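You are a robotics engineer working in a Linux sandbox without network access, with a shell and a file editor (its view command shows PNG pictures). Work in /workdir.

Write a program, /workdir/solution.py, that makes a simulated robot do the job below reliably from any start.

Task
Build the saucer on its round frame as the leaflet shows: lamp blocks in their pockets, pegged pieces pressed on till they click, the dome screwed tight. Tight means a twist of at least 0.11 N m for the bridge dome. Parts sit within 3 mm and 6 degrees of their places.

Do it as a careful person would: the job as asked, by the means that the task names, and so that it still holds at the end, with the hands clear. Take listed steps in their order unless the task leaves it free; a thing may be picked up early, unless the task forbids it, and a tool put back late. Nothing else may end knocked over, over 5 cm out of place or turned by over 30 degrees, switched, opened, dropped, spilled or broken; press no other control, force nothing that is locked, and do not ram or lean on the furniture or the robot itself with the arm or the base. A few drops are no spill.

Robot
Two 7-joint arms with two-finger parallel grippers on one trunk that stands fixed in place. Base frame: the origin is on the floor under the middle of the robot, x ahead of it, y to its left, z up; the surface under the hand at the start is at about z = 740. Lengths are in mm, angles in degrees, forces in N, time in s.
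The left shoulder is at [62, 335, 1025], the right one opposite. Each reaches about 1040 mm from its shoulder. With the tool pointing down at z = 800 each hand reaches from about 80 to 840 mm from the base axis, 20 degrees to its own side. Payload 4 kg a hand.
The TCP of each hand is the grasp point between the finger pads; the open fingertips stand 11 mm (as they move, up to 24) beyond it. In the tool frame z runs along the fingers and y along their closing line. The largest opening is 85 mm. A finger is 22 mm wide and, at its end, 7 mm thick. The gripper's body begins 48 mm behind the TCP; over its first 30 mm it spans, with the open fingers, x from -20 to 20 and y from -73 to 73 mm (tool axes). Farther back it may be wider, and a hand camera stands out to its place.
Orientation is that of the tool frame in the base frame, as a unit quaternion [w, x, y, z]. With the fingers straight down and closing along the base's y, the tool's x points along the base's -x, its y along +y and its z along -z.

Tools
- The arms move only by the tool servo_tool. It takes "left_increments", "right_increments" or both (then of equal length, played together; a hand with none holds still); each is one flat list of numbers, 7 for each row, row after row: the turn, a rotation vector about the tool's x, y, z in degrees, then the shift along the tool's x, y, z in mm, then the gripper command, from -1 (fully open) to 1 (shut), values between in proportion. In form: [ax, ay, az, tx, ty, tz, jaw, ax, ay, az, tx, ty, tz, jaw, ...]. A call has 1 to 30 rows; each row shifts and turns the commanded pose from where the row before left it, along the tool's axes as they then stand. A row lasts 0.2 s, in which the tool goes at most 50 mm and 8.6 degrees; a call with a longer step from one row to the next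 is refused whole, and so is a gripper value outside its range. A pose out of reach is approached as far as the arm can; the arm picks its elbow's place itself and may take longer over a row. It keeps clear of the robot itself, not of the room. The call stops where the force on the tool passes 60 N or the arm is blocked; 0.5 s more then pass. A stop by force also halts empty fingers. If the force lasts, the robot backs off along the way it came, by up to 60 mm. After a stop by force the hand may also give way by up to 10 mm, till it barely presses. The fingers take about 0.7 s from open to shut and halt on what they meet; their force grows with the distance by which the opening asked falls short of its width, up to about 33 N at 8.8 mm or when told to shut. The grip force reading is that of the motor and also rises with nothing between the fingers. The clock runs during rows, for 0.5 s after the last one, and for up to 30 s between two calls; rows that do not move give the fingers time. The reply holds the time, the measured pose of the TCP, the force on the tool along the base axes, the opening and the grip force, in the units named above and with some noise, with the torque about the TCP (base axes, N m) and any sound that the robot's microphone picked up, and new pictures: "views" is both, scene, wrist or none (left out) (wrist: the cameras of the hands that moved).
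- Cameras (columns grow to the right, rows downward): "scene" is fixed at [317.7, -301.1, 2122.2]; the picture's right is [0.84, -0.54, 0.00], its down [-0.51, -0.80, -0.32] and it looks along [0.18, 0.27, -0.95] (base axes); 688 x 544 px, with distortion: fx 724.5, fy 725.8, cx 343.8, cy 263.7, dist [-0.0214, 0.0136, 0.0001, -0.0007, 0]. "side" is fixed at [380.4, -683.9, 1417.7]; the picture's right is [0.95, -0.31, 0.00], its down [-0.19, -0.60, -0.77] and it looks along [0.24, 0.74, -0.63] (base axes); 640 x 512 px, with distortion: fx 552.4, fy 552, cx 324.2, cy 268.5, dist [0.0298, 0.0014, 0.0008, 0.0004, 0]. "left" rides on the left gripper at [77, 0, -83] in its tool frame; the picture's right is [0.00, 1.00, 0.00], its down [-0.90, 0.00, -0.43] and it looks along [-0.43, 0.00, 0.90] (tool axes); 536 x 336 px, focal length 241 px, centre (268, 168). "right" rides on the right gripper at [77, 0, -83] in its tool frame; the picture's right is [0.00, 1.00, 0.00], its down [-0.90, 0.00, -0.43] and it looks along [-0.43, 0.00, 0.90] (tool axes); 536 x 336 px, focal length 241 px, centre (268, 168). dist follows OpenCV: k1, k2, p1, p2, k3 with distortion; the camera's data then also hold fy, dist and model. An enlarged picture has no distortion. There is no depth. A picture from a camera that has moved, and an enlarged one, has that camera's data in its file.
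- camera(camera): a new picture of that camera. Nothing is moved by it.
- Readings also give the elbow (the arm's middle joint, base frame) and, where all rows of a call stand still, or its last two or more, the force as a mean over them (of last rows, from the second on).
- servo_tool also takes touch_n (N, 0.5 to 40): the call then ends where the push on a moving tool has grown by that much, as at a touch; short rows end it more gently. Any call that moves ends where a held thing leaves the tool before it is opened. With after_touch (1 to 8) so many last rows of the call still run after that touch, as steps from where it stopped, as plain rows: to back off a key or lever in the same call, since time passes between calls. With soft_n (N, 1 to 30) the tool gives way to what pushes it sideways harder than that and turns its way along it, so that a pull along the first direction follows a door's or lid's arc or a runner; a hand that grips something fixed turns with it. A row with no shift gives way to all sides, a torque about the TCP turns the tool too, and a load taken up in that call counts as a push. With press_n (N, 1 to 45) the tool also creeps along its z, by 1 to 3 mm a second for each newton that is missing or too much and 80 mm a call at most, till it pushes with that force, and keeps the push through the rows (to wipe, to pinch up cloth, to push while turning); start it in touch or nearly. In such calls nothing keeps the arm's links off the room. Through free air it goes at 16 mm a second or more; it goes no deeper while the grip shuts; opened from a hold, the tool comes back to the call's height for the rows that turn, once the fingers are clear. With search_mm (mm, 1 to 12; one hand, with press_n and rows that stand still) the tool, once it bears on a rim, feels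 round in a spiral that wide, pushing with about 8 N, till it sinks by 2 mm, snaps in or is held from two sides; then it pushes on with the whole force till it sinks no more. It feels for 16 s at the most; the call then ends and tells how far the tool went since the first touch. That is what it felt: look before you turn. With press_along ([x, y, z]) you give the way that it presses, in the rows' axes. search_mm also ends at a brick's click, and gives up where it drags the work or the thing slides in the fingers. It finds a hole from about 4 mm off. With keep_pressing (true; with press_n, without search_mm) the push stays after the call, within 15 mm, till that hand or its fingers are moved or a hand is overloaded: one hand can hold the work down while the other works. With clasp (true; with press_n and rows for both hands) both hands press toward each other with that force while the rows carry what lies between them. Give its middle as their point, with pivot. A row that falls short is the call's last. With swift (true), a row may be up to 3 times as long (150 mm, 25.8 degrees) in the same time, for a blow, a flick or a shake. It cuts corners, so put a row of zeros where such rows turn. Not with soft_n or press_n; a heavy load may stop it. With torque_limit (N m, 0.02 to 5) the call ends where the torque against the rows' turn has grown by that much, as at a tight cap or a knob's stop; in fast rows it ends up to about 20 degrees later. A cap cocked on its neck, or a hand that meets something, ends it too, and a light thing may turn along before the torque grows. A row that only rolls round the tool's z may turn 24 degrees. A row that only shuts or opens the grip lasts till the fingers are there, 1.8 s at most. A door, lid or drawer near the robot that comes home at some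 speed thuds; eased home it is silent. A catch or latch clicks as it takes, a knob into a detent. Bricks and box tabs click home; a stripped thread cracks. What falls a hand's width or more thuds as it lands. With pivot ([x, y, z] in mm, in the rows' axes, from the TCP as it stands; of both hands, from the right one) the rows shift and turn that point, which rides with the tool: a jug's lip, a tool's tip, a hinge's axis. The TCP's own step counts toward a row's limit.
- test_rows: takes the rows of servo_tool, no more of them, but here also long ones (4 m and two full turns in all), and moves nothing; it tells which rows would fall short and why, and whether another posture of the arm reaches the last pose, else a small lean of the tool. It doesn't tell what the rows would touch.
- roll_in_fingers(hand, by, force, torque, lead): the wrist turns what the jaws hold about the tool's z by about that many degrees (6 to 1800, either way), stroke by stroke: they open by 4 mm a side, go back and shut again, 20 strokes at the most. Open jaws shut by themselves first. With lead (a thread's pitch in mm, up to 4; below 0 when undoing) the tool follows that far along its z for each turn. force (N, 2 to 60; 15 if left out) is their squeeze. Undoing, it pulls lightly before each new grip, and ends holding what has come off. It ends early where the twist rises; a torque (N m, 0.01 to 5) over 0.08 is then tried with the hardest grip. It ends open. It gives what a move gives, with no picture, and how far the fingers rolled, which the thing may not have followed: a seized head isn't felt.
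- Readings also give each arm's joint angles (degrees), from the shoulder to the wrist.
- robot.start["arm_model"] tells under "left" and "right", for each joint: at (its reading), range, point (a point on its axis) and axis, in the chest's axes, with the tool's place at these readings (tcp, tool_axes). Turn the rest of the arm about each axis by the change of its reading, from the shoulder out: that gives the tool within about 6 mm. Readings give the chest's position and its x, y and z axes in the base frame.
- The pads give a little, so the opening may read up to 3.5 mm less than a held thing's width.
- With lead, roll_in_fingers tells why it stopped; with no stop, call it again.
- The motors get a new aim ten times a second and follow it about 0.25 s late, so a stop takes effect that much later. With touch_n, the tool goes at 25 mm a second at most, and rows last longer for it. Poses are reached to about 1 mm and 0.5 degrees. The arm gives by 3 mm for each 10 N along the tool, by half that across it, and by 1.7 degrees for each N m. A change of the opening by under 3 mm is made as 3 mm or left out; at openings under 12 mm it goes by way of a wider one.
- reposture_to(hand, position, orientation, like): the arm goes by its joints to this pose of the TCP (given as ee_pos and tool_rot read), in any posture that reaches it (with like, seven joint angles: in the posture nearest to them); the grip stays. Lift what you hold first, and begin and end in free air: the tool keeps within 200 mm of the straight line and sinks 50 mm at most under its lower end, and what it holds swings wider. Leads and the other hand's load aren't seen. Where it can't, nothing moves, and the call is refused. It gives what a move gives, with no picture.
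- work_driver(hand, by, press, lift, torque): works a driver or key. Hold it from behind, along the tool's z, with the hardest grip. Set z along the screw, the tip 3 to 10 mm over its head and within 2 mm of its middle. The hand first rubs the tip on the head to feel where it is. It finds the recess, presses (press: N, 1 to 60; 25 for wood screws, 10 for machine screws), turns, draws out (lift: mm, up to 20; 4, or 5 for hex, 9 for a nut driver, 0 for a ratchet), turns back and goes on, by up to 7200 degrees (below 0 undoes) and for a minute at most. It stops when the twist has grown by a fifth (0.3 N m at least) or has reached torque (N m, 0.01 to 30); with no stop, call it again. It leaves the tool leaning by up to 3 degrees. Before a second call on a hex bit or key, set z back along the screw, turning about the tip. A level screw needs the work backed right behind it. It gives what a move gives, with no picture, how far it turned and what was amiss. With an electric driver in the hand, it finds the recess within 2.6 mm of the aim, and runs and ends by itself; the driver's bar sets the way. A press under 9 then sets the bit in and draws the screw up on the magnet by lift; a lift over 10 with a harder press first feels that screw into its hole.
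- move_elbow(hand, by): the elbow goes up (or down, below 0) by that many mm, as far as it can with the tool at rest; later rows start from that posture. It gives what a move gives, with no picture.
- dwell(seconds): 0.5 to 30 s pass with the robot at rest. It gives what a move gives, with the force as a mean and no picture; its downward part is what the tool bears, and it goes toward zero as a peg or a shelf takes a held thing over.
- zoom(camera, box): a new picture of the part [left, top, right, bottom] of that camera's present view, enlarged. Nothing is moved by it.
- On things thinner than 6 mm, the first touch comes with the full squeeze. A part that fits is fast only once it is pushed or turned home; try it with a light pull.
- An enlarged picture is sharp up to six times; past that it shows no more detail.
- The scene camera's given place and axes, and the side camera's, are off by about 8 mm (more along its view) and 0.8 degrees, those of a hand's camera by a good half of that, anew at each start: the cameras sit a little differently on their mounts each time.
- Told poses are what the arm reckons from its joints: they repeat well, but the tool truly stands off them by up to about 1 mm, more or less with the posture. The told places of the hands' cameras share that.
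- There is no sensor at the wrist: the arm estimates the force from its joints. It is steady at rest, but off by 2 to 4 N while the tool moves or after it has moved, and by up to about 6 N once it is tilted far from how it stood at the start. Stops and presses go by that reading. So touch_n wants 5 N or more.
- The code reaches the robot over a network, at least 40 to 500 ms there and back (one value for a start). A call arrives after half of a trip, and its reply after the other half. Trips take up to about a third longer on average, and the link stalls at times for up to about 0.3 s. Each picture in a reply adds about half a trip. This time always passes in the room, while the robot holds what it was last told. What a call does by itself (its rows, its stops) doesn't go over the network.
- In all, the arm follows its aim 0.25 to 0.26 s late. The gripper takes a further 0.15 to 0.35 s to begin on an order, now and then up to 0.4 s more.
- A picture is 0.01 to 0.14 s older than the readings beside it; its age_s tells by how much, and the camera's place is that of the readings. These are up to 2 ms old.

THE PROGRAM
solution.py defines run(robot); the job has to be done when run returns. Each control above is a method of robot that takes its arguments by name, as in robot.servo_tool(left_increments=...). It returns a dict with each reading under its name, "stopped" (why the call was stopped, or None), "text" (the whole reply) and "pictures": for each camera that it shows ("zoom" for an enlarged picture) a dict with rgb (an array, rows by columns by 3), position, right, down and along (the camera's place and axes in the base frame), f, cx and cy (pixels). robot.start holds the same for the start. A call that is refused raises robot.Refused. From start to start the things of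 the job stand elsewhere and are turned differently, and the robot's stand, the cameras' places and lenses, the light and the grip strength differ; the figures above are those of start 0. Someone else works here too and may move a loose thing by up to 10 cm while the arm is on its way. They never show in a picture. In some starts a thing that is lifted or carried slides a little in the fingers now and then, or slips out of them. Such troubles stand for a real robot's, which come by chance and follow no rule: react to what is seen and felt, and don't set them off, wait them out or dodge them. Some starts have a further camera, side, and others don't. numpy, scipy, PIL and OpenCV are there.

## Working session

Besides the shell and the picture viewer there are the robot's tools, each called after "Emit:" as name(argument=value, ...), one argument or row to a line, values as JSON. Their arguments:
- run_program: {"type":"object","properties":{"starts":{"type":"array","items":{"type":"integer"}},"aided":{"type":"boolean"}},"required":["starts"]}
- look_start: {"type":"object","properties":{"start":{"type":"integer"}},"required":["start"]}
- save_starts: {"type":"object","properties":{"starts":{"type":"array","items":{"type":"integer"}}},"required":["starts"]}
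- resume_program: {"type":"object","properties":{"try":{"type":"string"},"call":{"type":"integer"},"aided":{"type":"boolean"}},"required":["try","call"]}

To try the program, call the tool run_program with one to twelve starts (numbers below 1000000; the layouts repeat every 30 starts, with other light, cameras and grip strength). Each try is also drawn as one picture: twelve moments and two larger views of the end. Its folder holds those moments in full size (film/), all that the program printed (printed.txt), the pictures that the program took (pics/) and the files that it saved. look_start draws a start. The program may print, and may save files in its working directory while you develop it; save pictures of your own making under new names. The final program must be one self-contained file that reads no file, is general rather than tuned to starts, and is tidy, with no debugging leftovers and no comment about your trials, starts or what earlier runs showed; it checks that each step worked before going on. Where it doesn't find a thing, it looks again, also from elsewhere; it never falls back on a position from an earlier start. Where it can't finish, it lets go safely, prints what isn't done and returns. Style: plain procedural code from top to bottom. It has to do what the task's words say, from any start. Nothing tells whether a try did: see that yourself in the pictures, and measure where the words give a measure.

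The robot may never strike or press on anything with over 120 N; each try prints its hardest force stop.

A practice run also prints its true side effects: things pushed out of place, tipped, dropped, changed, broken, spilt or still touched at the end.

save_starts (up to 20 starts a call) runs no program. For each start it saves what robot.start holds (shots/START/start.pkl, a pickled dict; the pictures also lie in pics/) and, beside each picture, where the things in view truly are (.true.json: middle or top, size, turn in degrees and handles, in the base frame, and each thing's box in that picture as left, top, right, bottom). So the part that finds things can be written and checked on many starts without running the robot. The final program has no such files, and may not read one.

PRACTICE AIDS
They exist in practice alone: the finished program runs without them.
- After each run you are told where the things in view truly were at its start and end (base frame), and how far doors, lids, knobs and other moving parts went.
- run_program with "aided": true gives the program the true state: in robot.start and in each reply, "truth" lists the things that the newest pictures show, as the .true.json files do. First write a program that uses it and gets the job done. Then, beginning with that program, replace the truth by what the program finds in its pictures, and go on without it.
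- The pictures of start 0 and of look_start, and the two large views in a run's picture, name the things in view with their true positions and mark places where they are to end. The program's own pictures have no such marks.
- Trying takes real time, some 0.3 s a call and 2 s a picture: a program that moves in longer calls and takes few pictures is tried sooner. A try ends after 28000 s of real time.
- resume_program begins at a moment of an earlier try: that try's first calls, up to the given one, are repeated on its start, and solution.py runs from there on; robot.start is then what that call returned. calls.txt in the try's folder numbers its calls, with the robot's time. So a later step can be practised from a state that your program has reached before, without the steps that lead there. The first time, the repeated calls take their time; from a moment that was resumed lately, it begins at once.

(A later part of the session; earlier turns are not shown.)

```bash
cd /workdir && cat src/70_survey.py
```

```text
# ---------------------------------------------------------------- the table

def mosaic(views, z, hidden=()):
    """The tints of the whole table on a level grid, each from the picture that looks steepest on it.

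    What no picture shows is left blank, and so are hidden things, each given by its points.
    """
    grid = level_grid((200, -720), (1000, 720), 2.0, z)
    values, nearest = np.full(grid.shape, np.nan, np.float32), np.full(grid.shape[:2], np.inf)
    for view in views:
        seen, _, shown = level_view(view, grid, 2.0)
        for points in hidden:
            seen[covered(view, grid, points)] = np.nan
        off = np.where(shown, np.linalg.norm(grid - camera_pose(view)[:3, 3], axis=2), np.inf)
        values[off < nearest] = seen[off < nearest]
        nearest = np.minimum(off, nearest)
    return grid, values


def large_patches(mask, cells):
    labels = ndimage.label(mask)[0]
    return mask & (np.bincount(labels.ravel()) > cells)[labels]


def find_mat(views):
    grid, values = mosaic(views, S["table"] + MAT)
    green = large_patches(ndimage.binary_opening(likeness(values, "mat") > 0.4, iterations=2), 1500)
    if not green.any():
        raise Failed("the mat was not found")
    centre, size, angle = cv2.minAreaRect(grid[green][:, :2].astype(np.float32))
    if abs(wrap(angle, 180)) > 45:
        size, angle = size[::-1], angle + 90
    S["mat"] = {"pose": shift(*centre, S["table"] + MAT) @ yaw(wrap(angle, 180)), "half": np.array(size) / 2 + 1.5}
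    S["solids"].pop("mat", None)


def see_mat(views, thing):
    """Measures the mat's edge next to a thing."""
    if "mat" not in S["solids"]:
        S["solids"]["mat"] = build([block([(*S["mat"]["half"], -MAT), (*S["mat"]["half"], 0)], "mat")], cell=1.2)
    pose, met, _ = fit(S["solids"]["mat"], S["mat"]["pose"], views, (4, 2, 1), (2, 2, 0.3, 0.01, 0.01, 0.02),
                       [(solid_of(thing), thing["pose"])])
    note("mat", met, pose[:3, 3] - S["mat"]["pose"][:3, 3])  # dev
    if met > 0.5:
        S["mat"]["pose"] = pose


def on_mat(points, margin=0.0):
    return (np.abs(apply(inv(S["mat"]["pose"]), points)[..., :2]) < S["mat"]["half"] + margin).all(-1)


def on_frame(points, margin=0.0):
    return np.linalg.norm(points[..., :2] - S["frame"][:2, 3], axis=-1) < 118 + margin


def on_post(point):
    return on_frame(point, 7 - 118)


def solid_of(thing):
    return S["solids"][thing["name"]]


def middle(thing):
    return apply(thing["pose"], solid_of(thing)["centre"])


def loose_points(ignored=None):
    return [apply(thing["pose"], solid_of(thing)["points"]) for thing in S["loose"] if thing is not ignored]


def obstacles(ignored=None):
    """Points on all that is known to stand on the table, except for one loose thing."""
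    points = loose_points(ignored) + [S["leaflet"]]
    if "frame" in S:
        points += [apply(S["frame"], S["solids"]["frame"]["points"][::2]),
                   apply(S["mat"]["pose"], block([(*S["mat"]["half"], 0)], "mat")["rings"][0])]
    return np.concatenate(points)


def find_leaflet(views):
    """Finds the foot of the leaflet behind the mat.  Keeps points on its face, which leans back.

    Unless the bare table shows beside an end, it is taken to go on there to its full width.
    """
    grid, values = mosaic(views, S["table"])
    beyond = apply(inv(S["mat"]["pose"]), grid)[..., 0] > S["mat"]["half"][0] + 20
    paper = ndimage.binary_closing(beyond & (likeness(values, "cream") > 0.3), iterations=2)
    paper = large_patches(ndimage.binary_opening(paper), 900)
    columns = np.nonzero(paper.any(0))[0]
    if len(columns) < 40:
        return
    foot = grid[paper.argmax(0)[columns], columns]
    lines = [(foot[i], unit(foot[i + len(foot) // 4] - foot[i])) for i in range(0, 3 * len(foot) // 4, 4)]
    near = max((np.abs(np.cross(foot - at, along)[:, 2]) < 4 for at, along in lines), key=np.sum)
    foot = max(np.split(foot[near], np.nonzero(np.diff(foot[near, 1]) > 50)[0] + 1), key=len)
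    centre = foot.mean(0)
    along = np.linalg.svd(foot - centre)[2][0]
    along *= np.sign(along[1])
    seen, ends = (foot - centre) @ along, []
    for way, end in ((-1, seen.min()), (1, seen.max())):
        beside = np.linalg.norm(grid - (centre + (end + 30 * way) * along + 12 * np.cross(along, UP)), axis=2) < 10
        bare = (likeness(values[beside], "wood") > 0.3).sum() > 60
        ends.append(end + way * (10 if bare else max(LEAFLET - np.ptp(seen), 10)))
    a, b = np.meshgrid(np.arange(*ends, 8), np.arange(0, 300, 8))
    S["leaflet"] = centre + a.reshape(-1, 1) * along + b.reshape(-1, 1) * apply(turn(25 * along), UP)


def parking(hand):
    return placed(yaw(180) @ DOWN, [340, 400 if hand == "left" else -400, S["table"] + 250])


def park(hand):
    travel(hand, parking(hand), S["table"] + 150, opening=85)
    S["busy"].discard(hand)


def other_hand(hand):
    return HANDS[hand == "left"]


def use(hand):
    """Takes the other hand out of the way."""
    if other_hand(hand) in S["busy"]:
        park(other_hand(hand))
    S["busy"].add(hand)


def overview(hand, low):
    """Pictures of a hand's half of the table from high above, or from lower down and other places."""
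    side, views = 1 if hand == "left" else -1, []
    stations = [(680, side * 230, 400, 25.5), (440, side * 230, 400, 25.5), (400, side * 230, 400, 0)]
    if low:
        x, y = S["mat"]["pose"][:2, 3] if "mat" in S else (520, 0)
        stations = [(x + ahead, y + side * out, 290, 25.5) for out in (70, 330) for ahead in (-190, -30, 130)]
    use(hand)
    for x, y, height, lean in stations:
        camera = placed(yaw(180) @ turn([0, lean, 0]) @ DOWN @ MOUNT, [x, y, S["table"] + height])
        travel(hand, camera @ inv(MOUNT), rest=3, opening=85)
        views += [picture(hand, box) for box in ([0, 10, 290, 192], [246, 10, 536, 192])]
    park(hand)
    return views


def adjust_mount(hand, views):
    """Corrects a camera's mount and the frame's pose together, so that all pictures show the frame in one place."""
    solid, rows, misses = S["solids"]["frame"], [], []
    for view in views:
        camera = camera_pose(view)
        starts = around(S["frame"], 9) + [shift(far * camera[:3, 2]) @ S["frame"] for far in (-14, 14)]
        pose, met, information = best_fit(solid, starts, [view], (7, 5, 3, 2, 1, 0.5), (10, 10, 10, 1, 1, 2))
        if met < 0.6:
            continue
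        centre = apply(pose, solid["centre"])
        lever = np.radians(np.cross(camera[:3, :3].T, centre - camera[:3, 3]).T)
        J = np.block([[camera[:3, :3], lever, -np.eye(3), np.zeros((3, 3))],
                      [np.zeros((3, 3)), camera[:3, :3], np.zeros((3, 3)), -np.eye(3)]])
        noise = np.linalg.inv(information) + np.diag([0.2, 0.2, 0.2, 0.05, 0.05, 0.05]) ** 2
        weigh = np.linalg.cholesky(np.linalg.inv(noise)).T
        rows.append(weigh @ J)
        misses.append(weigh @ np.r_[apply(S["frame"], solid["centre"]) - centre, rotvec(S["frame"] @ inv(pose))])
    count = len(rows)
    rows.append(np.diag(1 / np.array([5, 5, 7, 0.5, 0.5, 0.5, 20, 20, 3, 0.1, 0.1, 5])))
    step = np.linalg.lstsq(np.concatenate(rows), np.concatenate(misses + [np.zeros(12)]), rcond=None)[0]
    note(hand, count, step, (np.concatenate(rows) @ step - np.concatenate(misses + [np.zeros(12)])).std())  # dev
    S["mount"][hand] = S["mount"][hand] @ shift(step[:3]) @ turn(step[3:6])
    S["frame"] = nudged(solid, S["frame"], step[6:])
    return count


def calibrate(hand):
    """Finds how a hand's camera sits on its mount, from pictures of the frame taken from several sides."""
    aim, views = S["frame"][:3, 3] + 35 * unit((S["arms"][hand]["shoulder"] - S["frame"][:3, 3]) * [1, 1, 0]), []
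    for facing, lean, roll, far in ((180, 25.5, 0, 250), (180, -5, 0, 215), (100, 0, 0, 215), (100, 30, 0, 235),
                                    (180, 10, 22, 225), (180, 10, -22, 225), (260, 30, 0, 235), (260, 0, 0, 215)):
        travel(hand, leaned_into_reach(hand, about(aim, [roll, 0, 0]) @ looking(aim, far, facing, lean), aim), rest=3)
        views.append(picture_of(hand, [aim], 85))
        keep("calib", views[-1])  # dev
    park(hand)
    adjust_mount(hand, views)
    if adjust_mount(hand, views) < 4:
        raise Failed("the frame could not be measured")


def vacant(ignored=None):
    """A test for points of the work area where no known thing lies."""
    things = cKDTree(np.concatenate(loose_points(ignored) + [np.zeros((1, 3))])[:, :2])
    pockets = [apply(S["frame"] @ step["seat"], S["pieces"]["lamp"][0]["rings"][0])
               for step in S["steps"] if step["name"] == "lamp" and step["done"]]
    fixed = cKDTree(np.concatenate(pockets + [S["leaflet"], np.zeros((1, 3))])[:, :2])

    def test(points):
        behind_front = apply(inv(S["mat"]["pose"]), points)[:, 0] > -S["mat"]["half"][0] - APRON
        return (on_mat(points, WALL - 10) & behind_front & (things.query(points[:, :2], distance_upper_bound=5)[0] > 4)
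                & (fixed.query(points[:, :2], distance_upper_bound=10)[0] > 9))

    return test


def forget(thing):
    S["loose"] = [other for other in S["loose"] if other is not thing]


def viewpoints(hand, centre, far, facing):
    """Two tool poses from which a point shows from above and from one side, or none if the hand has no room."""
    poses = []
    for lean in (25.5, -3):
        for roll in (0, 15, -15, 30, -30):
            options = [about(centre, [roll, 0, 0]) @ looking(centre, far, facing + turned, lean)
                       for turned in (0, 60, -60, 100, -100, 180)]
            options = [leaned_into_reach(hand, T, centre) for T in options]
            options = [T for T in options if clearance(T, 85, S["leaflet"]) > 19 and comfortable(hand, T)]
            if options:
                break
        else:
            return []
        sights = [(T @ MOUNT)[:3, 2] for T in poses + options]
        poses.append(max(options, key=lambda T: min(angle_between(sights[0], (T @ MOUNT)[:3, 2]), 22 * len(poses))))
    return poses


def close_views(thing):
    """Two close pictures of a thing, by the nearer hand if it has room."""
    centre, size = middle(thing), solid_of(thing)["size"]
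    lying = thing["name"] in ("lamp", "beacon") and 45 < tilt(thing["pose"]) < 135
    facing = 180 + lying * wrap(heading(thing["pose"][:3, 2]), 180)
    spans = {hand: np.linalg.norm(centre - S["arms"][hand]["shoulder"]) - 90 * (hand in S["busy"]) for hand in HANDS}
    views = []
    for hand in sorted(HANDS, key=spans.get):
        for T in viewpoints(hand, centre, 175 + size / 2, facing):
            use(hand)
            travel(hand, T, S["table"] + 110, rest=3, opening=85)
            views.append(picture_of(hand, [centre], size + 22))
        if views:
            break
    return views


def inspect(thing):
    """Looks at a loose thing closely and brings its pose up to date.  Tells whether it is there."""
    name, solid, centre = thing["name"], solid_of(thing), middle(thing)
    views = close_views(thing)
    hand = views and views[0]["hand"]  # dev
    free = vacant(thing)
    found = search(name, views, lambda points: free(points) & (np.hypot(*(points - centre)[:, :2].T) < 28), 8, 8)
    score, pose = max(found + [refined(name, thing["pose"], views)], key=lambda entry: entry[0])
    keep("inspect", name, views, [(score, pose)] + found)  # dev
    note("inspect", name, hand, score, [round(float(f[0]), 2) for f in found], apply(pose, solid["centre"]), tilt(pose))  # dev
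    if score < 0.62:
        return False
    pose = levelled(solid, fit(solid, pose, views, (1, 0.5), (1, 1, 1, 3, 3, 3))[0], 15 if name == "dome" else 5)
    if name in ROUND:
        pose = pose @ yaw(heading(-pose[2, :3]) if tilt(pose) > 3 else -heading(pose[:3, 0]))
    thing["pose"] = pose
    if on_mat(centre, solid["size"] + 12) and not on_mat(centre, -solid["size"]):
        see_mat(views, thing)
    return True


def missing(name):
    return sum(step["name"] == name for step in steps_left()) - sum(thing["name"] == name for thing in S["loose"])


def find_kind(name, views, fallen, doubted):
    """Adds the things of one name to the loose ones, from the table or from the frame.

    What the pictures leave in doubt is looked at closely.  The places where that showed nothing are added to a list.
    """
    free = vacant()
    found = search(name, views, lambda points: free(points) & (on_frame(points) == fallen), 6 + 4 * missing(name), 4)
    keep("found", name, found)  # dev
    most = len(doubted) + 2
    for score, pose in found:
        thing = {"name": name, "pose": pose, "troubles": 0}
        place = middle(thing)
        if not missing(name) or score < 0.4 or len(doubted) == most:
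            break
        if vacant()(place[None])[0] and all(np.linalg.norm(place - other) > 20 for other in doubted):
            if (score > 0.7 and name != "lamp" and not fallen) or inspect(thing):
                S["loose"].append(thing)
                note("found", name, score, middle(thing), tilt(thing["pose"]))  # dev
            else:
                doubted.append(place)


def odd_places(views):
    """The middles of the patches that are neither mat nor table nor a known thing, the largest first."""
    known = loose_points() + [S["leaflet"], apply(S["frame"], S["solids"]["frame"]["points"])]
    grid, values = mosaic(views, S["table"] + MAT, known)
    odd = (likeness(values, "mat") < 0.05) & (likeness(values, "wood") < 0.05) & on_mat(grid, WALL - 25)
    odd &= apply(inv(S["mat"]["pose"]), grid)[..., 0] > -S["mat"]["half"][0] - 30
    labels, count = ndimage.label(ndimage.binary_closing(ndimage.binary_opening(odd, np.ones((3, 3))), iterations=5))
    patches = sorted((grid[labels == label + 1] for label in range(count)), key=len, reverse=True)
    return [patch.mean(0) for patch in patches]


def find_parts(views):
    """Makes the list of loose things anew: by their shapes, then at odd patches, and last on the frame."""
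    S["loose"], doubted = [], {name: [] for name in KIT}
    for name in 2 * KIT:
        if missing(name):
            find_kind(name, views, False, doubted[name])
    for place, name in itertools.product(odd_places(views)[:4], KIT):
        thing = {"name": name, "pose": shift(place - S["solids"][name]["centre"]), "troubles": 0}
        if missing(name) and vacant()(place[None])[0] and inspect(thing):
            S["loose"].append(thing)
            note("found at odd place", name, middle(thing), tilt(thing["pose"]))  # dev
    for name in KIT:
        if missing(name):
            find_kind(name, views, True, doubted[name])


def find_frame(views):
    """Fits each guess to its own picture, as the cameras may not be measured yet.  It may be off by some ribs."""
    solid, found = S["solids"]["frame"], []
    rough = [(*guess, view) for view in views for guess in guesses("frame", view, lambda points: on_mat(points, -20))]
    for _, pose, view in sorted(rough, key=lambda guess: -guess[0])[:4]:
        starts = [shift(far * unit(pose[:3, 3] - camera_pose(view)[:3, 3])) @ pose for far in (0, -15, 15)]
        pose = max((fit(solid, start, [view], (10, 7, 5, 3, 2, 1), (10, 10, 15, 0.5, 0.5, 5)) for start in starts),
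                   key=lambda result: result[1])[0]
        found += [refined("frame", pose @ yaw(56 * ribs), [view], (3, 2, 1)) for ribs in range(-3, 4)]
    score, pose = max(found, key=lambda entry: entry[0], default=(0, None))
    if score < 0.5:
        raise Failed("the frame was not found")
    note("found frame", score, pose[:3, 3], heading(pose[:3, 0]), max([0] + [f[0] for f in found if distance(f[1], pose)[1] > 20]))  # dev
    S["frame"] = shift(*pose[:2, 3], S["table"] + MAT) @ yaw(heading(pose[:3, 0]))


def look_over(low=False):
    """Finds the frame and all loose things again."""
    views = overview("left", low) + overview("right", low)
    keep("survey", [dict(v) for v in views])  # dev
    find_frame(views)
    find_parts(views)


def survey(low):
    """The first look at the table, in which the cameras' mounts are measured too."""
    views = overview("left", low) + overview("right", low)
    keep("survey", [dict(v) for v in views])  # dev
    S["cast"] = {hand: colour_cast([view for view in views if view["hand"] == hand]) for hand in HANDS}
    find_mat(views)
    find_frame(views)
    for hand in HANDS:
        calibrate(hand)
    S["table"] = S["frame"][2, 3] - MAT
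    for view in views:
        view.pop("plans", None)
    find_mat(views)
    find_leaflet(views)
    find_parts(views)
```

```bash
cd /workdir && cat src/75_plan.py src/80_handle.py
```

```text
# ---------------------------------------------------------------- planning a grip

def kind(name):
    return name.split()[-1]


def grips_about(axes, width, leans, offsets, depths, cost):
    """Grips in a thing's own frame that close along the y of the given axes.

    The fingers come down their z, tipped by each lean and set off sideways by each offset, and end by
    each depth beyond their origin.  The cost is a function of these three.
    """
    return [{"pose": axes @ turn([0, lean, 0]) @ shift(offset, 0, -depth) @ yaw(flip) @ DOWN @ shift(0, 0, -fingertip(width)),
             "width": width, "cost": cost(lean, offset, depth)}
            for lean in leans for offset in offsets for depth in depths for flip in (0, 180)]


def seating_grips(name):
    """The grips with which a thing can be put in its place."""
    round_about = range(0, 180, 15)
    places = {  # the lowest place for the fingertips, the closing line, the width, the cost
        "lamp": [((x, 0, 6), 90, 9, abs(x)) for x in (0, -6, 6)],
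        "board": [((0, 0, 12), 90, 16, 0)],
        "panel": [(polar(94.1, a, 2), a, 45.8, abs(a) / 2) for a in (0, -7, 7, -14, 14)],
        "hull": [(polar(48.4, a, 16.5), a, 45.2, abs(a) / 3) for a in (0, -12, 12, -24, 24)],
        "wedge": [((86, 0, 26), 90, 26, 0)],
        "tower": [((0, 0, 29.3), a, 54, 0) for a in round_about],
        "dome": [((0, 0, 2.5), a, 32, 0) for a in round_about],
        "beacon": [((0, 0, 3), a, 13.6, 0) for a in round_about]}[kind(name)]
    most = {"dome": 0, "tower": 10, "lamp": 30, "wedge": 25}.get(name, 20)
    grips = []
    for point, closing, width, cost in places:
        for lean in range(-most, most + 1, 5):
            raised = (3 if name in ROUND else 9) * abs(np.sin(np.radians(lean)))
            grips += grips_about(shift(point + raised * UP) @ yaw(closing - 90), width, [lean], [0], [0],
                                 lambda *_: cost + abs(lean))
    return grips


@functools.cache
def holding_grips(name):
    """Further grips, which do for turning a thing over or bringing it nearer."""
    flat, ends, shallow = turn([90, 0, 0]), yaw(90), (3, 1.5, 0, -1.5)
    places = {  # the middle of what is gripped with its closing line as y, the width, the depths, half the faces there
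        "lamp": [(shift(0, 0, 6) @ axes, width, shallow, face)
                 for axes, width, face in ((np.eye(4), 9, (12, 6)), (ends, 24, (4.5, 6)), (flat, 12.4, (12, 4.5)))],
        "beacon": [(shift(0, 0, 6.2) @ yaw(a), 13.6, shallow, (2.5, 6)) for a in range(0, 180, 30)]
        + [(shift(0, 0, 6.2) @ flat, 12.5, shallow, (5, 5))],
        "dome": [(shift(0, 0, 4.6) @ yaw(a), 32, shallow, (3.5, 4.6)) for a in range(0, 180, 30)],
        "tower": [(shift(0, 0, 18) @ yaw(a), 54, (4, -4), None) for a in range(0, 180, 30)],
        "board": [(shift(0, 0, 9) @ yaw(a), 46, (5, 2), None) for a in range(0, 180, 30)],
        "panel": [(yaw(a) @ shift(94.1, 0, 5) @ ends, 45.8, (2, 0, -2), None) for a in (0, -10, 10, -18, 18)]
        + [(shift(59, 0, 7), 74, (5, 3), None)],
        "hull": [(yaw(a) @ shift(48.4, 0, 13) @ ends, 45.2, (4, -2), None) for a in (0, -20, 20, -40, 40)],
        "wedge": [(shift(50, 0, 14), 25, (6, 2, -2), None), (shift(52, 0, 13.8) @ flat, 27.5, (6, 3, 0), None)]}
    grips = []
    for axes, width, depths, face in places[kind(name)]:
        most = int(max(face) + 9) // 3 * 3 if face else 0
        some = grips_about(axes, width, range(0, 360, 10), range(-most, most + 1, 3), depths, lambda lean, offset, depth:
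                           max(12, width - 44) + abs(wrap(lean, 90)) / 2 + abs(offset) + 3 * (depths[0] - depth))
        grips += [grip for grip in some if not face or pad_area(grip, axes, face) > 18]
    return grips


def pad_area(grip, axes, face):
    """How many square millimetres of a face lie under a finger's pad."""
    x, z = np.meshgrid(*(np.arange(0.5 - half, half) for half in face))
    points = apply(inv(grip["pose"]) @ axes, np.stack([x, 0 * x, z], -1))
    return ((np.abs(points[..., 0]) < 11) & (points[..., 2] < fingertip(grip["width"]))).sum()


def clearance(T, opening, points):
    """The least distance of the hand from some points, up to 20."""
    local = apply(inv(T), points)
    local = local[(np.abs(local[:, :2]) < [125, 100]).all(1) & (local[:, 2] < 45)]
    least = 20.0
    for low, high in gripper_boxes(opening):
        outside = np.maximum(np.maximum(low - local, local - high), 0)
        least = min(least, np.sqrt((outside ** 2).sum(1).min(initial=400)))
    return least


def headroom(T, opening):
    """The height of the hand over the mat or the table, with some to spare for all but the fingertips."""
    boxes = gripper_boxes(opening)
    corners = np.stack([boxes[:, corner, [0, 1, 2]] for corner in np.ndindex(2, 2, 2)], 1).reshape(-1, 3)
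    corners = corners @ np.swapaxes(T[..., :3, :3], -1, -2) + T[..., None, :3, 3]
    return (corners[..., 2] - support(corners) - 5 * (np.arange(corners.shape[-2]) >= 16)).min(-1)


def reaches(hand, T):
    return within_reach(hand, T, 6) & within_reach(hand, shift(0, 0, 50) @ T) & (T[..., 2, 2] < -0.4)


def arm_line(hand, q):
    """Points along the middle of an arm, from its foot to its hand."""
    T, points, _ = forward(hand, q)
    corners = np.array([points[1] * [1, 1, 0] + S["table"] * UP, *points[[1, 3, 5]], apply(T, [0, 0, -50])])
    return np.concatenate([np.linspace(a, b, 8) for a, b in zip(corners, corners[1:])])


def comfortable(hand, T):
    """Whether the arm can hold the tool at T with its joints clear of their ends, off the wall and the parked arm."""
    q = posture(hand, T)
    if q is None or joint_room(hand, q) < 6:
        return False
    points = np.concatenate([arm_line(hand, q)[16:], apply(T, [[60, 0, -130]])])
    return (apply(inv(S["mat"]["pose"]), points)[:, 1].max() < S["mat"]["half"][1] + WALL - 80
            and np.linalg.norm(points[:, None] - S["parked"][other_hand(hand)], axis=2).min() > 175)


def effort(hand, T):
    """A cost for a tool pose.  It is low near the shoulder, upright and with the camera turned away from the robot."""
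    far = np.linalg.norm(T[..., :3, 3] - S["arms"][hand]["shoulder"], axis=-1)
    return far / 100 + (T[..., 0, 0] < 0) + np.degrees(np.arccos(np.clip(-T[..., 2, 2], -1, 1))) / 5


def opening_for(thing, grip, points):
    """The opening with which the fingers can come down around a thing, or None."""
    T, width = thing["pose"] @ grip["pose"], grip["width"]
    for spare in (16, 9, 6):
        opening = min(width + spare, 85)
        if min(headroom(T, opening), headroom(T, width)) > 1.2:
            if clearance(grip["pose"], opening, solid_of(thing)["points"]) > 1.5:
                if min(clearance(T, opening, points), clearance(T, width, points)) > spare / 6:
                    return opening
    return None


def pick_options(thing, grips, goals=None):
    """The grips and hands that reach a thing and one of its goals, the cheapest first."""
    picks, widths = thing["pose"] @ np.array([grip["pose"] for grip in grips]), np.array([grip["width"] for grip in grips])
    clear, options = picks[:, 2, 2] < -0.4, []
    for width in np.unique(widths):
        clear[clear & (widths == width)] = headroom(picks[clear & (widths == width)], width + 6) > 0.8
    for hand in HANDS:
        for number in np.nonzero(clear & reaches(hand, picks))[0]:
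            grip, puts = grips[number], [0] if goals is None else put_costs(hand, grips[number], goals)
            options.append((grip["cost"] + effort(hand, picks[number]) + np.min(puts), {**grip, "hand": hand}))
    return [way for cost, way in sorted(options, key=lambda option: option[0]) if cost < np.inf]


def can_pick(thing, way, points):
    T = thing["pose"] @ way["pose"]
    if any(mm < 2.5 and degrees < 8 for mm, degrees in (distance(T, failed) for failed in S["bad_grips"])):
        return False
    way["opening"] = opening_for(thing, way, points)
    return way["opening"] is not None and comfortable(way["hand"], T)


def put_costs(hand, grip, goals):
    poses, costs = goals
    puts = poses @ grip["pose"]
    able = reaches(hand, puts)
    able[able] = headroom(puts[able], grip["width"]) > 1.2
    return np.where(able, costs + effort(hand, puts), np.inf)


def can_put(way, goals, points, margin):
    """Gives a way the cheapest of the goals at which the hand has room to open.  Tells whether there is one."""
    costs = put_costs(way["hand"], way, goals)
    for number in np.argsort(costs)[:min(np.isfinite(costs).sum(), 16)]:
        put = goals[0][number] @ way["pose"]
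        if clearance(put, way["width"] + 6, points) > margin and comfortable(way["hand"], put):
            way["goal"] = goals[0][number]
            return True
    return False


def best_way(thing, grips, goals, margin):
    """The cheapest way to take a thing to one of some goals, or None."""
    points = obstacles(thing)
    for way in pick_options(thing, grips, goals):
        if can_pick(thing, way, points) and can_put(way, goals, points, margin):
            return way
    return None


def seat_goals(step):
    """The poses that count as a thing's place, with their costs."""
    spins = range(0, 360, 30) if step["name"] in ROUND else (0, 180) if step["name"] == "lamp" else (0,)
    return np.array([S["frame"] @ step["seat"] @ yaw(spin) for spin in spins]), np.zeros(len(spins))


def free_spots(thing):
    """A few roomy places on the mat that both hands reach well, each with a cost."""
    size, half = solid_of(thing)["size"], S["mat"]["half"]
    grid = apply(S["mat"]["pose"], level_grid(size + 12 - half, half - size - 12, 10, 0.0).reshape(-1, 3))
    taken = np.concatenate(loose_points(thing) + [apply(S["frame"], S["solids"]["frame"]["points"])])
    room = cKDTree(taken[:, :2]).query(grid[:, :2])[0] - size
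    far = np.max([np.hypot(*(grid - S["arms"][hand]["shoulder"])[:, :2].T) for hand in HANDS], 0)
    costs = np.maximum(35 - room, 0) + np.maximum(far - 620, 0) / 5 + np.linalg.norm(grid - middle(thing), axis=1) / 50
    costs += 10 * ~on_mat(grid, -size - 30) + np.where(room < 8, np.inf, 0)
    spots = []
    while len(spots) < 4 and np.isfinite(costs).any():
        spots.append((grid[np.argmin(costs)], costs.min()))
        costs[np.linalg.norm(grid - spots[-1][0], axis=1) < 50] = np.inf
    return spots


def rests(name):
    """The ways to set a thing down, with their costs: first upright, then those that are a step towards it.

    A small thing may be let go at a lean from which it settles by itself.
    """
    if name not in ("lamp", "beacon"):
        leans = (10, -10, 20, -20) if name in ("dome", "board") else (8, -8)
        return [[(np.eye(4), 0)], [(turn(axis * lean), abs(lean)) for axis in np.eye(3)[:2] for lean in leans]]
    axes = np.eye(3)[:2] if name == "lamp" else np.eye(3)[1:2]
    upright = [(turn(axis * lean), abs(lean) / 2) for axis in axes for lean in (0, -10, 10, -20, 20, -25, 25)]
    sideways = [(turn(axes[0] * side * (90 + lean)), lean / 2) for side in (1, -1) for lean in (0, 10, 20, 30)]
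    return [upright, sideways, [(turn([180, 0, 0]), 0)]]


def spot_goals(thing, lies):
    """Poses at which a thing may be set down on the mat, with their costs."""
    solid, poses, costs = solid_of(thing), [], []
    for spot, spot_cost in free_spots(thing):
        for lie, cost in lies:
            pose = lie @ shift(-solid["centre"])
            pose = shift(0, 0, -apply(pose, solid["points"])[:, 2].min()) @ pose
            poses += [shift(spot) @ yaw(spin) @ pose for spin in range(0, 360, 30)]
            costs += [spot_cost + cost] * 12
    return np.reshape(poses, (-1, 4, 4)), np.array(costs)


def meeting_pose(thing, give, take):
    """A pose in the air at which one hand can pass a thing to the other, or None."""
    side = 1 if take["hand"] == "left" else -1
    place = apply(take["goal"], solid_of(thing)["centre"]) * [1, 1, 0] + (S["table"] + 170) * UP
    options = []
    for lean, swing, spin in itertools.product((20, 35, 50, 65, 80), (0, 25, 50), range(0, 360, 20)):
        pose = yaw(side * swing) @ turn([-side * lean, 0, 0]) @ yaw(spin) @ DOWN @ inv(take["pose"])
        pose = placed(pose @ shift(solid_of(thing)["centre"]), place) @ shift(-solid_of(thing)["centre"])
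        giver = pose @ give["pose"]
        if giver[2, 2] < 0.05 and side * giver[1, 2] > 0.3 and giver[0, 2] > -0.1:
            options.append((effort(give["hand"], giver) + effort(take["hand"], pose @ take["pose"]), pose))
    points = obstacles(thing)
    for _, pose in sorted(options, key=lambda option: option[0])[:30]:
        poses = [(way["hand"], pose @ way["pose"] @ shift(0, 0, back)) for way in (give, take) for back in (0, -70)]
        if all(headroom(T, 85) > 20 and clearance(T, 85, points) > 19 and comfortable(hand, T) for hand, T in poses):
            return pose
    return None


def passing_ways(thing):
    """Two ways: one hand lifts a thing that lies the wrong way up, the other takes it over and sets it upright."""
    points, goals = obstacles(thing), spot_goals(thing, rests(thing["name"])[0])
    gives = (way for way in pick_options(thing, holding_grips(thing["name"])) if can_pick(thing, way, points))
    for give in itertools.islice(gives, 25):
        giver = apply(give["pose"], np.concatenate([hand_points(give["width"]), hand_points(give["width"] + 12)]))
        for grip in sorted(seating_grips(thing["name"]), key=lambda grip: grip["cost"])[:12]:
            take = {**grip, "hand": other_hand(give["hand"]), "opening": grip["width"] + 14}
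            if clearance(take["pose"], take["opening"], giver) > 5 and can_put(take, goals, points, 3):
                give["goal"] = meeting_pose(thing, give, take)
                if give["goal"] is not None:
                    return [give, take]
    return None


def detour(thing):
    """The ways that bring a thing which can't go straight to its place into a better lie."""
    name = thing["name"]
    for lies in rests(name):
        way = best_way(thing, seating_grips(name) + holding_grips(name), spot_goals(thing, lies), 3)
        if way:
            return [way]
    ways = passing_ways(thing)
    if not ways:
        raise Failed("no way to grip it was found")
    return ways


# ---------------------------------------------------------------- taking and carrying

def from_picture(view, goal):
    """The pose to aim at so that the tool gets to a goal worked out from the latest picture."""
    return S["aim"][view["hand"]] @ inv(view["tool"]) @ goal


def squeeze(hand, opening):
    S["opening"][hand] = opening
    send(hand, still(3))


def back_off(hand, opening, far=45):
    squeeze(hand, opening)
    move(hand, [S["aim"][hand] @ shift(0, 0, -far)], step=15, rest=2)


def grasp(thing, way):
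    """Closes the fingers on a thing, after a last look from just before it."""
    hand, solid = way["hand"], solid_of(thing)
    before = thing["pose"] @ way["pose"] @ shift(0, 0, -45)
    travel(hand, before, S["table"] + 100, rest=3, opening=way["opening"])
    if distance(tool(hand), before)[0] > 10:
        S["bad_grips"].append(thing["pose"] @ way["pose"])
        raise Failed("the hand did not get there")
    view = picture_of(hand, apply(thing["pose"], solid["points"]), 10)
    aloft = thing is S["held"]
    pose, met, _ = fit(solid, thing["pose"], [view], (5, 3, 2, 1, 0.5) if aloft else (3, 2, 1, 0.5),
                       (3, 3, 3, 2, 2, 2) if aloft else (2, 2, 0.7, 0.5, 0.5, 3))
    keep("pregrasp", thing["name"], view, pose)  # dev
    note("pregrasp", hand, way["cost"], way["opening"], 180 - tilt(tool(hand)), met, apply(pose, solid["centre"]) - middle(thing))  # dev
    if met < 0.5:
        raise Failed("it is no longer where it was")
    thing["pose"] = pose
    goal = from_picture(view, pose @ way["pose"])
    move(hand, [goal @ shift(0, 0, -32)])
    move(hand, [goal], step=10, rest=2, touch_n=7)
    note("down", S["reply"]["stopped"], tool(hand)[:3, 3] - goal[:3, 3], force(hand))  # dev
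    blocked = S["reply"]["stopped"] and distance(tool(hand), goal)[0] > 2
    if not blocked:
        squeeze(hand, 0)
    note("gap", gap(hand), way["width"], force(hand))  # dev
    if blocked or abs(gap(hand) - way["width"]) > 3.5:
        back_off(hand, way["opening"])
        S["bad_grips"].append(pose @ way["pose"])
        raise Failed("the fingers met something" if blocked else "the fingers missed it")
    forget(thing)
    thing.update(hand=hand, held=inv(way["pose"]), width=gap(hand))
    S["held"] = thing


def check_grip(thing):
    if gap(thing["hand"]) < thing["width"] - 4:
        S["held"] = None
        S["loose"].append(thing)
        raise Failed("it slipped out of the fingers")


def slid(name, pose, axis):
    """A pose, and others to which a thing may have slid from there: an arc along itself, the rest along an axis."""
    slides = (0, -4, 4, -8, 8)
    if kind(name) in ("panel", "hull"):
        return [pose @ yaw(np.degrees(mm / np.hypot(*S["solids"][name]["centre"][:2]))) for mm in slides]
    spun = [pose @ yaw(angle) for angle in (-7, 7, -14, 14)] if name == "board" else []
    return [shift(mm * axis) @ pose for mm in slides] + spun


def fit_held(name, held, view):
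    """Fits a thing that may have slid along the pads, sunk between them or turned about the closing line."""
    T, solid = view["tool"], S["solids"][name]
    pitches = (-8, 8, -16, 16, -24, 24) if solid["size"] < 20 else (-8, 8)
    starts = [T @ shift(0, 0, down) @ about([0, 0, 18], [0, pitch, 0]) @ pose
              for pose in slid(name, held, np.eye(3)[0])
              for down, pitch in [(0, 0), (4, 0)] + [(1.5, pitch) for pitch in pitches]]
    return best_fit(solid, starts, [view], (2.5, 1.5, 1, 0.5), (2, 1, 2, 2, 4, 2), axes=T)[:2]


def see_held(thing, points=(), margin=8):
    """Measures how a thing sits in the fingers.  Gives the picture, which also takes in some other points."""
    hand, solid = thing["hand"], solid_of(thing)
    check_grip(thing)
    points = np.concatenate([apply(tool(hand) @ thing["held"], solid["points"]), np.reshape(points, (-1, 3))])
    view = picture_of(hand, points, margin)
    pose, met = fit_held(thing["name"], thing["held"], view)
    T = view["tool"]  # dev
    keep("lifted", thing["name"], view, inv(T) @ pose)  # dev
    note("held", gap(hand), met, apply(inv(T) @ pose, solid["centre"]) - apply(thing["held"], solid["centre"]), rotvec(inv(T) @ pose @ inv(thing["held"])))  # dev
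    if met < (0.3 if solid["size"] < 15 else 0.5):
        raise Failed("it can't be made out in the fingers")
    thing["held"] = inv(view["tool"]) @ pose
    return view


def take(thing, way):
    thing["back"] = thing["pose"]
    use(way["hand"])
    grasp(thing, way)


def frame_height(thing, rises):
    """How high the frame stands under a gripped thing.  It is looked for at some rises over its place."""
    hand, solid = thing["hand"], S["solids"]["frame"]
    pose = tool(hand) @ thing["held"]
    view = picture_of(hand, apply(pose, solid_of(thing)["points"]), 40)
    starts = [shift(0, 0, rise) @ S["frame"] for rise in rises]
    frame = best_fit(solid, starts, [view], (4, 3, 2, 1), (3, 3, 6, 3, 3, 1), [(solid_of(thing), pose)])[0]
    note("follows", apply(frame @ inv(S["frame"]), middle(thing)) - middle(thing))  # dev
    return apply(frame @ inv(S["frame"]), middle(thing))[2]


def lift(thing):
    """Raises a gripped thing, and tells whether it came.  One that takes the frame along is taken down again."""
    hand, low = thing["hand"], S["aim"][thing["hand"]]
    if on_frame(middle(thing)):
        before = frame_height(thing, [0])
        move(hand, [shift(0, 0, 12) @ low], step=3, rest=3)
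        if frame_height(thing, [0, 5, 10]) > before + 1.7:
            move(hand, [low], step=3, rest=2)
            return False
    move(hand, [shift(0, 0, 30) @ low], step=15, rest=2)
    see_held(thing)
    return True


def carry(thing, goal):
    """Takes a held thing to a pose, passing over what lies between."""
    hand, load = thing["hand"], apply(thing["held"], solid_of(thing)["points"][::3])
    T = goal @ inv(thing["held"])
    hang = max(-apply(placed(A, 0), load)[:, 2].min() for A in (S["aim"][hand], T))
    travel(hand, T, S["table"] + MAT + 30 + hang, load, step=30, rest=3)
    check_grip(thing)


def unload(hand):
    """Takes back the push that the arm has stored up."""
    for _ in range(4):
        push = force(hand) * (np.abs(force(hand)) > 5)
        if not push.any():
            break
        send(hand, [np.r_[0, 0, 0, push * [0.1, 0.1, 0.15] @ tool(hand)[:3, :3]]] * 2 + still(1))
    S["aim"][hand] = tool(hand)


def release(thing):
    """Opens the fingers a little and draws them back.  The thing counts as loose where it then lies."""
    hand = thing["hand"]
    thing["pose"] = tool(hand) @ thing["held"]
    S["held"] = None
    S["loose"].append(thing)
    back_off(hand, max(gap(hand), thing["width"] + 7))


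def lower(thing, goal):
    """Lowers a held thing till it touches, and lets it go."""
    hand = thing["hand"]
    T = goal @ inv(thing["held"])
    T = shift(0, 0, max(1 - headroom(T, gap(hand)), -0.5)) @ T
    move(hand, [S["aim"][hand] @ inv(tool(hand)) @ T], step=3, rest=2, touch_n=6)
    note("lowered", S["reply"]["stopped"], tool(hand)[:3, 3] - T[:3, 3], force(hand), 180 - tilt(T), tilt(goal))  # dev
    release(thing)


def pass_over(thing, give, take):
    """Holds a thing out to the other hand, which takes it."""
    carry(thing, give["goal"])
    thing["pose"] = see_held(thing)["tool"] @ thing["held"]
    S["busy"].add(take["hand"])
    travel(take["hand"], thing["pose"] @ take["pose"] @ shift(0, 0, -90), S["table"] + 200, opening=take["opening"])
    try:
        grasp(thing, take)
    except Failed:
        back_off(take["hand"], take["opening"])
        park(take["hand"])
        raise
    back_off(give["hand"], give["width"] + 12, far=80)
    park(give["hand"])
    see_held(thing)


def rearrange(thing):
    """Sets a thing down anew, so that it can be gripped for its place."""
    ways = detour(thing)
    note("detour", [(w["hand"], w["width"], round(w["cost"], 1), w["goal"][:3, 3].round().tolist(), round(tilt(w["goal"]))) for w in ways])  # dev
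    take(thing, ways[0])
    if not lift(thing):
        release(thing)
        raise Failed("it is stuck")
    if len(ways) > 1:
        pass_over(thing, *ways)
    thing["back"] = ways[-1]["goal"]
    carry(thing, shift(0, 0, 15) @ thing["back"])
    see_held(thing)
    lower(thing, thing["back"])


def let_go():
    """After a trouble: what is still in the hand is set down on a free spot, or else where it came from."""
    thing = S["held"]
    if thing and attempt(check_grip, thing):
        way = {"hand": thing["hand"], "pose": inv(thing["held"]), "width": thing["width"], "goal": thing["back"]}
        for lies in rests(thing["name"]):
            if can_put(way, spot_goals(thing, lies), obstacles(), 3):
                break
        attempt(carry, thing, shift(0, 0, 15) @ way["goal"])
        if S["held"]:
            attempt(lower, thing, way["goal"])
```

```bash
cd /workdir && cat src/85_build.py dev/hooks.py dev/sum.sh
```

```text
# ---------------------------------------------------------------- putting things in their places

# how high over its place a thing is lined up
RISE = {"lamp": 8, "board": 49, "panel": 10, "hull": 18, "wedge": 32, "tower": 49, "dome": 12, "beacon": 12}
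PEGGED = ("board", "panel", "hull", "wedge", "beacon")
TWIST = 0.22  # N m, twice what counts as tight, since the arm only estimates it


def nearest_seat(step, pose):
    """A thing's place, turned to suit its pose as far as its shape leaves that free."""
    name, seat = step["name"], S["frame"] @ step["seat"]
    spin = heading((inv(seat) @ pose)[:3, 0])
    return seat @ yaw(spin if name in ROUND else 180 * (abs(spin) > 90 and name == "lamp"))


def off_seat(step, pose):
    """How far a thing's middle lies beside its place and above it, and by how much it is turned."""
    target, centre = nearest_seat(step, pose), solid_of(step)["centre"]
    miss = apply(pose, centre) - apply(target, centre)
    return np.hypot(*miss[:2]), miss[2], distance(pose, target)[1]


def see_frame(views, thing, pose):
    """Brings the frame's pose up to date from pictures in which a thing hides a part of it."""
    solid, hiding = S["solids"]["frame"], [(solid_of(thing), pose)]
    frame, met, _ = fit(solid, S["frame"], views, (3, 2, 1, 0.5), (2, 2, 0.7, 0.1, 0.1, 0.5), hiding)
    if met < 0.7:
        frame, met, _ = best_fit(solid, around(frame, 6), views, (5, 3, 2, 1, 0.5), (5, 5, 0.7, 0.1, 0.1, 3), hiding)
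    keep("align", thing["name"], views, pose, frame)  # dev
    note("frame", met, frame[:3, 3] - S["frame"][:3, 3], heading(frame[:3, 0]))  # dev
    if met < 0.6:
        S["doubt"] = True
        raise Failed("the frame is no longer where it was")
    S["frame"] = shift(frame[:3, 3]) @ yaw(heading(frame[:3, 0]))


def align(thing, step):
    """Lines a held thing up over its place, seeing both in one picture.  Gives the pose to aim at for the place."""
    name, hand, solid = thing["name"], thing["hand"], solid_of(thing)
    rise, drop = RISE[kind(name)], 0 if kind(name) in PEGGED else 1.5
    for _ in range(4):
        view = see_held(thing, apply(S["frame"] @ step["seat"], solid["points"]), 35 if solid["size"] < 30 else 15)
        pose = view["tool"] @ thing["held"]
        see_frame([view], thing, pose)
        T = nearest_seat(step, pose) @ inv(thing["held"])
        room = clearance(shift(0, 0, drop) @ T, gap(hand), obstacles())
        note("room", room, within_reach(hand, T), 180 - tilt(T))  # dev
        if room < 0.2 or not within_reach(hand, T) or name == "dome" and tilt(T) < 177:
            raise Failed("it does not lie right in the fingers")
        beside, above, turned = off_seat(step, pose)
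        note("align", beside, above, turned)  # dev
        goal = from_picture(view, T)
        if beside < 1 and abs(above - rise) < 2 and turned < 1.5:
            break
        move(hand, [shift(0, 0, rise) @ goal], step=8, rest=3)
    return goal


def push(hand, newtons, rows=12, **options):
    send(hand, still(rows), press_n=newtons, press_along=(-tool(hand)[2, :3]).tolist(), **options)
    note("press", newtons, [l for l in S["reply"]["text"].splitlines() if "went" in l or "heard" in l], force(hand), gap(hand), S["reply"]["time"])  # dev
    unload(hand)


def clicked():
    return any("snap" in sound or "click" in sound for sound in S["heard"])


def feel_in(hand, newtons, height):
    """Pushes down and feels round for the hole, till a click, till the tool is under a height or sinks no more."""
    for _ in range(3):
        before = tool(hand)[2, 3]
        push(hand, newtons, rows=5, search_mm=3)
        if clicked() or not height < tool(hand)[2, 3] < before - 2:
            break


def roll(thing, degrees, torque):
    """Turns the dome by a few strokes and tells what stopped them, if anything.

    The open fingers, which tend to climb, first go back to just over the tower.
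    """
    hand = thing["hand"]
    if gap(hand) > thing["width"] + 4:
        height = (S["frame"] @ seat_of("dome"))[2, 3] + 3 + fingertip(thing["width"])
        move(hand, [shift(*thing["pose"][:2, 3], height) @ yaw(heading(tool(hand)[:3, 1]) - 90) @ DOWN], step=5, rest=1)
    reply = call("roll_in_fingers", hand=hand, by=degrees, force=20, torque=torque, lead=float(np.sign(degrees)))
    S["aim"][hand], S["opening"][hand] = tool(hand), gap(hand)
    note("roll", [l for l in reply["text"].splitlines() if not l.startswith(("left", "right", "chest"))], tool(hand)[:3, 3] - (S["frame"] @ seat_of("dome"))[:3, 3] - fingertip(32) * UP, gap(hand))  # dev
    if gap(hand) < thing["width"] - 4:
        squeeze(hand, thing["width"] + 16)
    return reply["stopped"] or ""


def screw(thing):
    """Screws the dome down till the twist is there twice in a row.  The fingers end open."""
    stops = 0
    for _ in range(12):
        stops = stops + 1 if "twist" in roll(thing, 320, TWIST) else 0
        if stops == 2:
            return
    release(thing)
    raise Failed("it did not get tight")


def unscrew(thing):
    for _ in range(6):
        if roll(thing, -320, 3 * TWIST):
            break
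    squeeze(thing["hand"], 0)


def insert(thing, step):
    """Lowers a held thing into its place.  A pegged one is pressed till it clicks, the dome is screwed on."""
    name, hand = thing["name"], thing["hand"]
    pegged = kind(name) in PEGGED
    slack = 3.5 if pegged else 7 if name == "dome" else 2.7  # how high it may stand once it has found its way in
    for _ in range(3):
        goal = align(thing, step)
        low = shift(tool(hand)[:3, 3] - S["aim"][hand][:3, 3]) @ goal
        S["heard"].clear()
        move(hand, [shift(0, 0, -1.5) @ goal], step=2, rest=2, touch_n=6)
        note("touch", S["reply"]["stopped"] is not None, tool(hand)[:3, 3] - low[:3, 3], force(hand), S["heard"], S["reply"]["time"])  # dev
        check_grip(thing)
        if not clicked() if pegged else tool(hand)[2, 3] > low[2, 3] + slack - 0.3:
            feel_in(hand, 20 if pegged else 10, low[2, 3] + slack)
        sunk_in = distance(tool(hand), low)[0] < slack
        if pegged and sunk_in and not clicked():
            push(hand, 30)
        note("end", tool(hand)[:3, 3] - low[:3, 3])  # dev
        thing["pose"] = tool(hand) @ thing["held"]
        if clicked() if pegged else sunk_in:
            return screw(thing) if name == "dome" else None
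        if not lift(thing):
            return drive_home(thing, step)
        if S["popped"]:
            raise Failed("something has come off the frame")
        move(hand, [shift(0, 0, RISE[kind(name)]) @ goal], step=8, rest=3)
    raise Failed("it would not go home")


def drive_home(thing, step):
    """Finishes a gripped thing that already holds on the frame."""
    beside, _, turned = off_seat(step, thing["pose"])
    if thing["name"] == "dome" and on_post(middle(thing)):
        screw(thing)
    elif beside < 4 and turned < 8:
        push(thing["hand"], 30)
    else:
        release(thing)
        raise Failed("it is stuck")


def sits(step, pose):
    beside, above, turned = off_seat(step, pose)
    note("sits", beside, above, turned)  # dev
    return beside < 2 and abs(above) < 2.2 and turned < 4


def seated(thing, step, views, sure):
    """Whether some pictures show a thing in its place, with at least a given share of its edges."""
    target = nearest_seat(step, thing["pose"])
    starts = slid(thing["name"], target, target[:3, 0]) + [thing["pose"], shift(0, 0, 5) @ target]
    pose, met, _ = best_fit(solid_of(thing), starts, views, (3, 2, 1, 0.5), (3, 3, 3, 5, 5, 5),
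                            [(S["solids"]["frame"], S["frame"])])
    see_frame(views, thing, pose)
    note("placed", met, len(views))  # dev
    return sits(step, pose) and met > sure


def confirm_seat(thing, step):
    if not seated(thing, step, close_views(thing), 0.6):
        raise Failed("it does not sit right")


def check_seat(thing, step):
    """Looks whether a thing that has been let go sits in its place, and from two more sides if in doubt."""
    hand, solid = thing["hand"], solid_of(thing)
    squeeze(hand, 85)
    view = picture_of(hand, apply(S["frame"] @ step["seat"], solid["points"]), 35 if solid["size"] < 30 else 20)
    if not seated(thing, step, [view], 0.85):
        confirm_seat(thing, step)


def locate(name):
    """The loose thing of a name that is best to begin with, freshly looked at."""
    for again in range(3):
        if again or S["doubt"]:
            look_over(low=again > 1)
            S["doubt"] = False
        things = [thing for thing in S["loose"] if thing["name"] == name]
        if things:
            thing = min(things, key=lambda t: 100 * t["troubles"] + tilt(t["pose"]) + 200 * ~on_frame(middle(t)))
            if inspect(thing):
                return thing
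    raise Failed("it was not found")


def advance(thing, step):
    """Brings a thing into its place, or at least into a better lie.  Tells whether it is in place."""
    name = thing["name"]
    if sits(step, thing["pose"]) and (step["fast"] or name in ("lamp", "tower")):
        return True
    way = best_way(thing, seating_grips(name), seat_goals(step), 0.7)
    if not way:
        rearrange(thing)
        return False
    take(thing, way)
    threaded = name == "dome" and on_post(middle(thing))
    if threaded and step["fast"]:
        unscrew(thing)
        threaded = False
    step["fast"] = False
    if not threaded and lift(thing):
        carry(thing, shift(0, 0, RISE[kind(name)] + 12) @ way["goal"])
        insert(thing, step)
    else:
        drive_home(thing, step)
    step["fast"] = True
    release(thing)
    check_seat(thing, step)
    return True


def mark(step, done):
    """Notes whether a step is done, and makes the frame's solid anew with all that sits on it."""
    step["done"], S["bad_grips"] = done, []
    parts = [part for step in S["steps"] if step["done"] for part in moved(step["seat"], *S["pieces"][step["name"]])]
    S["solids"]["frame"] = build(S["pieces"]["frame"] + parts)


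def install(step):
    """One try at a step of the leaflet."""
    thing = None
    step["chances"] -= 1
    try:
        thing = locate(step["name"])
        if advance(thing, step):
            forget(thing)
            mark(step, True)
    except Failed as trouble:
        print(f"{step['name']}: {trouble}")
        let_go()
        if thing:
            thing["troubles"] += 1
            S["doubt"] |= thing["troubles"] % 3 == 0
        else:
            step["chances"] -= 4


def review():
    """Looks at the pegged pieces that show.  One that has come off is to be done again."""
    S["popped"] = False
    covered = all(step["name"] != "tower" for step in steps_left())
    for step in S["steps"]:
        if step["done"] and kind(step["name"]) in PEGGED and not (covered and step["name"] == "board"):
            mark(step, False)
            mark(step, attempt(confirm_seat, {"name": step["name"], "pose": S["frame"] @ step["seat"]}, step))


def begin(robot):
    S.clear()
    S.update(robot=robot, reply=dict(robot.start), table=740.0, leaflet=np.zeros((0, 3)), steps=steps(), loose=[],
             heard=[], held=None, doubt=False, popped=False, busy=set(HANDS), opening=dict.fromkeys(HANDS, 85),
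             mount=dict.fromkeys(HANDS, MOUNT), aim={}, parked={}, bad_grips=[])
    read_arms(robot.start)
    for hand in HANDS:
        S["aim"][hand], S["parked"][hand] = tool(hand), arm_line(hand, posture(hand, parking(hand)))
    make_solids()


def run(robot):
    begin(robot)
    if attempt(survey, False) or attempt(survey, True):
        while steps_left() and steps_left()[0]["chances"] > 0:
            checkpoint(steps_left()[0])  # dev
            install(steps_left()[0])
            if S["popped"]:
                review()
        finale()  # dev
    for hand in sorted(S["busy"]):
        attempt(park, hand)
    left = [step["name"] for step in steps_left()]
    print("Not done: " + ", ".join(left) if left else "The saucer is built.")

import pickle, time, os
DEBUG = []; CALLS = [0]; T0 = time.process_time()
def strip(x):
    if isinstance(x, dict): return {k: strip(v) for k, v in x.items() if k not in ("levels", "plans", "cast") or "rgb" not in x}
    if isinstance(x, (list, tuple)): return type(x)(strip(v) for v in x)
    return x
def state(): return strip({k: v for k, v in S.items() if k not in ("robot", "solids", "pieces", "reply")})
def keep(*a):
    with open('debug.pkl', 'ab') as f: pickle.dump(strip(a) + ({'done': ndone(), 'mount': S['mount']},), f)
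def note(*a):
    print("   ", *[np.round(x, 2).tolist() if isinstance(x, (np.ndarray, float)) else x for x in a], flush=True, quiet=True)
import builtins
def print(*a, quiet=False, **k):
    if not quiet or 'NOTES' in globals(): builtins.print(*a, **k)
    if 'NOTES' not in globals():
        with open('notes.txt', 'a') as f: builtins.print(*a, file=f)
def log(name, arguments, reply):
    for l in reply["text"].splitlines():
        if l.startswith('heard') and 'snap' not in l: note('!!', name, l)
    if name in ('reposture_to',): note(name, arguments.get('hand'))
    if 'left_elbow' in reply:
        with open('elbows.txt', 'a') as f: builtins.print(reply['time'], name, reply['left_elbow'], reply['right_elbow'], reply['left_joint angles'], reply['right_joint angles'], file=f)
    if reply['stopped'] and not ('touch_n' in arguments or 'press_n' in arguments): note('!! stopped', name, reply['stopped'])
def ndone(): return sum(x['done'] for x in S['steps'])
LAST=[None]
def checkpoint(step):
    if step is LAST[0]: return
    LAST[0]=step
    print(ndone(), step['name'], 't', S['reply']['time'], 'cpu', round(time.process_time() - T0), flush=True, quiet=True)
    pickle.dump({**state(), 'time': S['reply']['time']}, open('cp%02d.pkl' % ndone(), 'wb'))
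    pickle.dump(state(), open('state.pkl', 'wb'))
def restore(path):
    S.update(pickle.load(open(path, 'rb'))); make_solids()
    if 'done' in S:
        S['steps']=steps()
        for x in S['steps'][:len(S.pop('done'))]: x['done']=True
    mark(S['steps'][0], S['steps'][0]['done'])
def finale(): pass
#!/bin/bash
# summary of runs: troubles, detours and the last line
for r in /workdir/runs/$1*; do echo "== $(basename $r) $(grep -E '^[0-9]+ .* t ' $r/notes.txt | tail -1)"; grep -nE '^[a-zA-Z]|!!|detour|Traceback' $r/notes.txt | grep -v 'rose to the torque' | cut -c1-${2:-170} | head -${3:-30}; done
```

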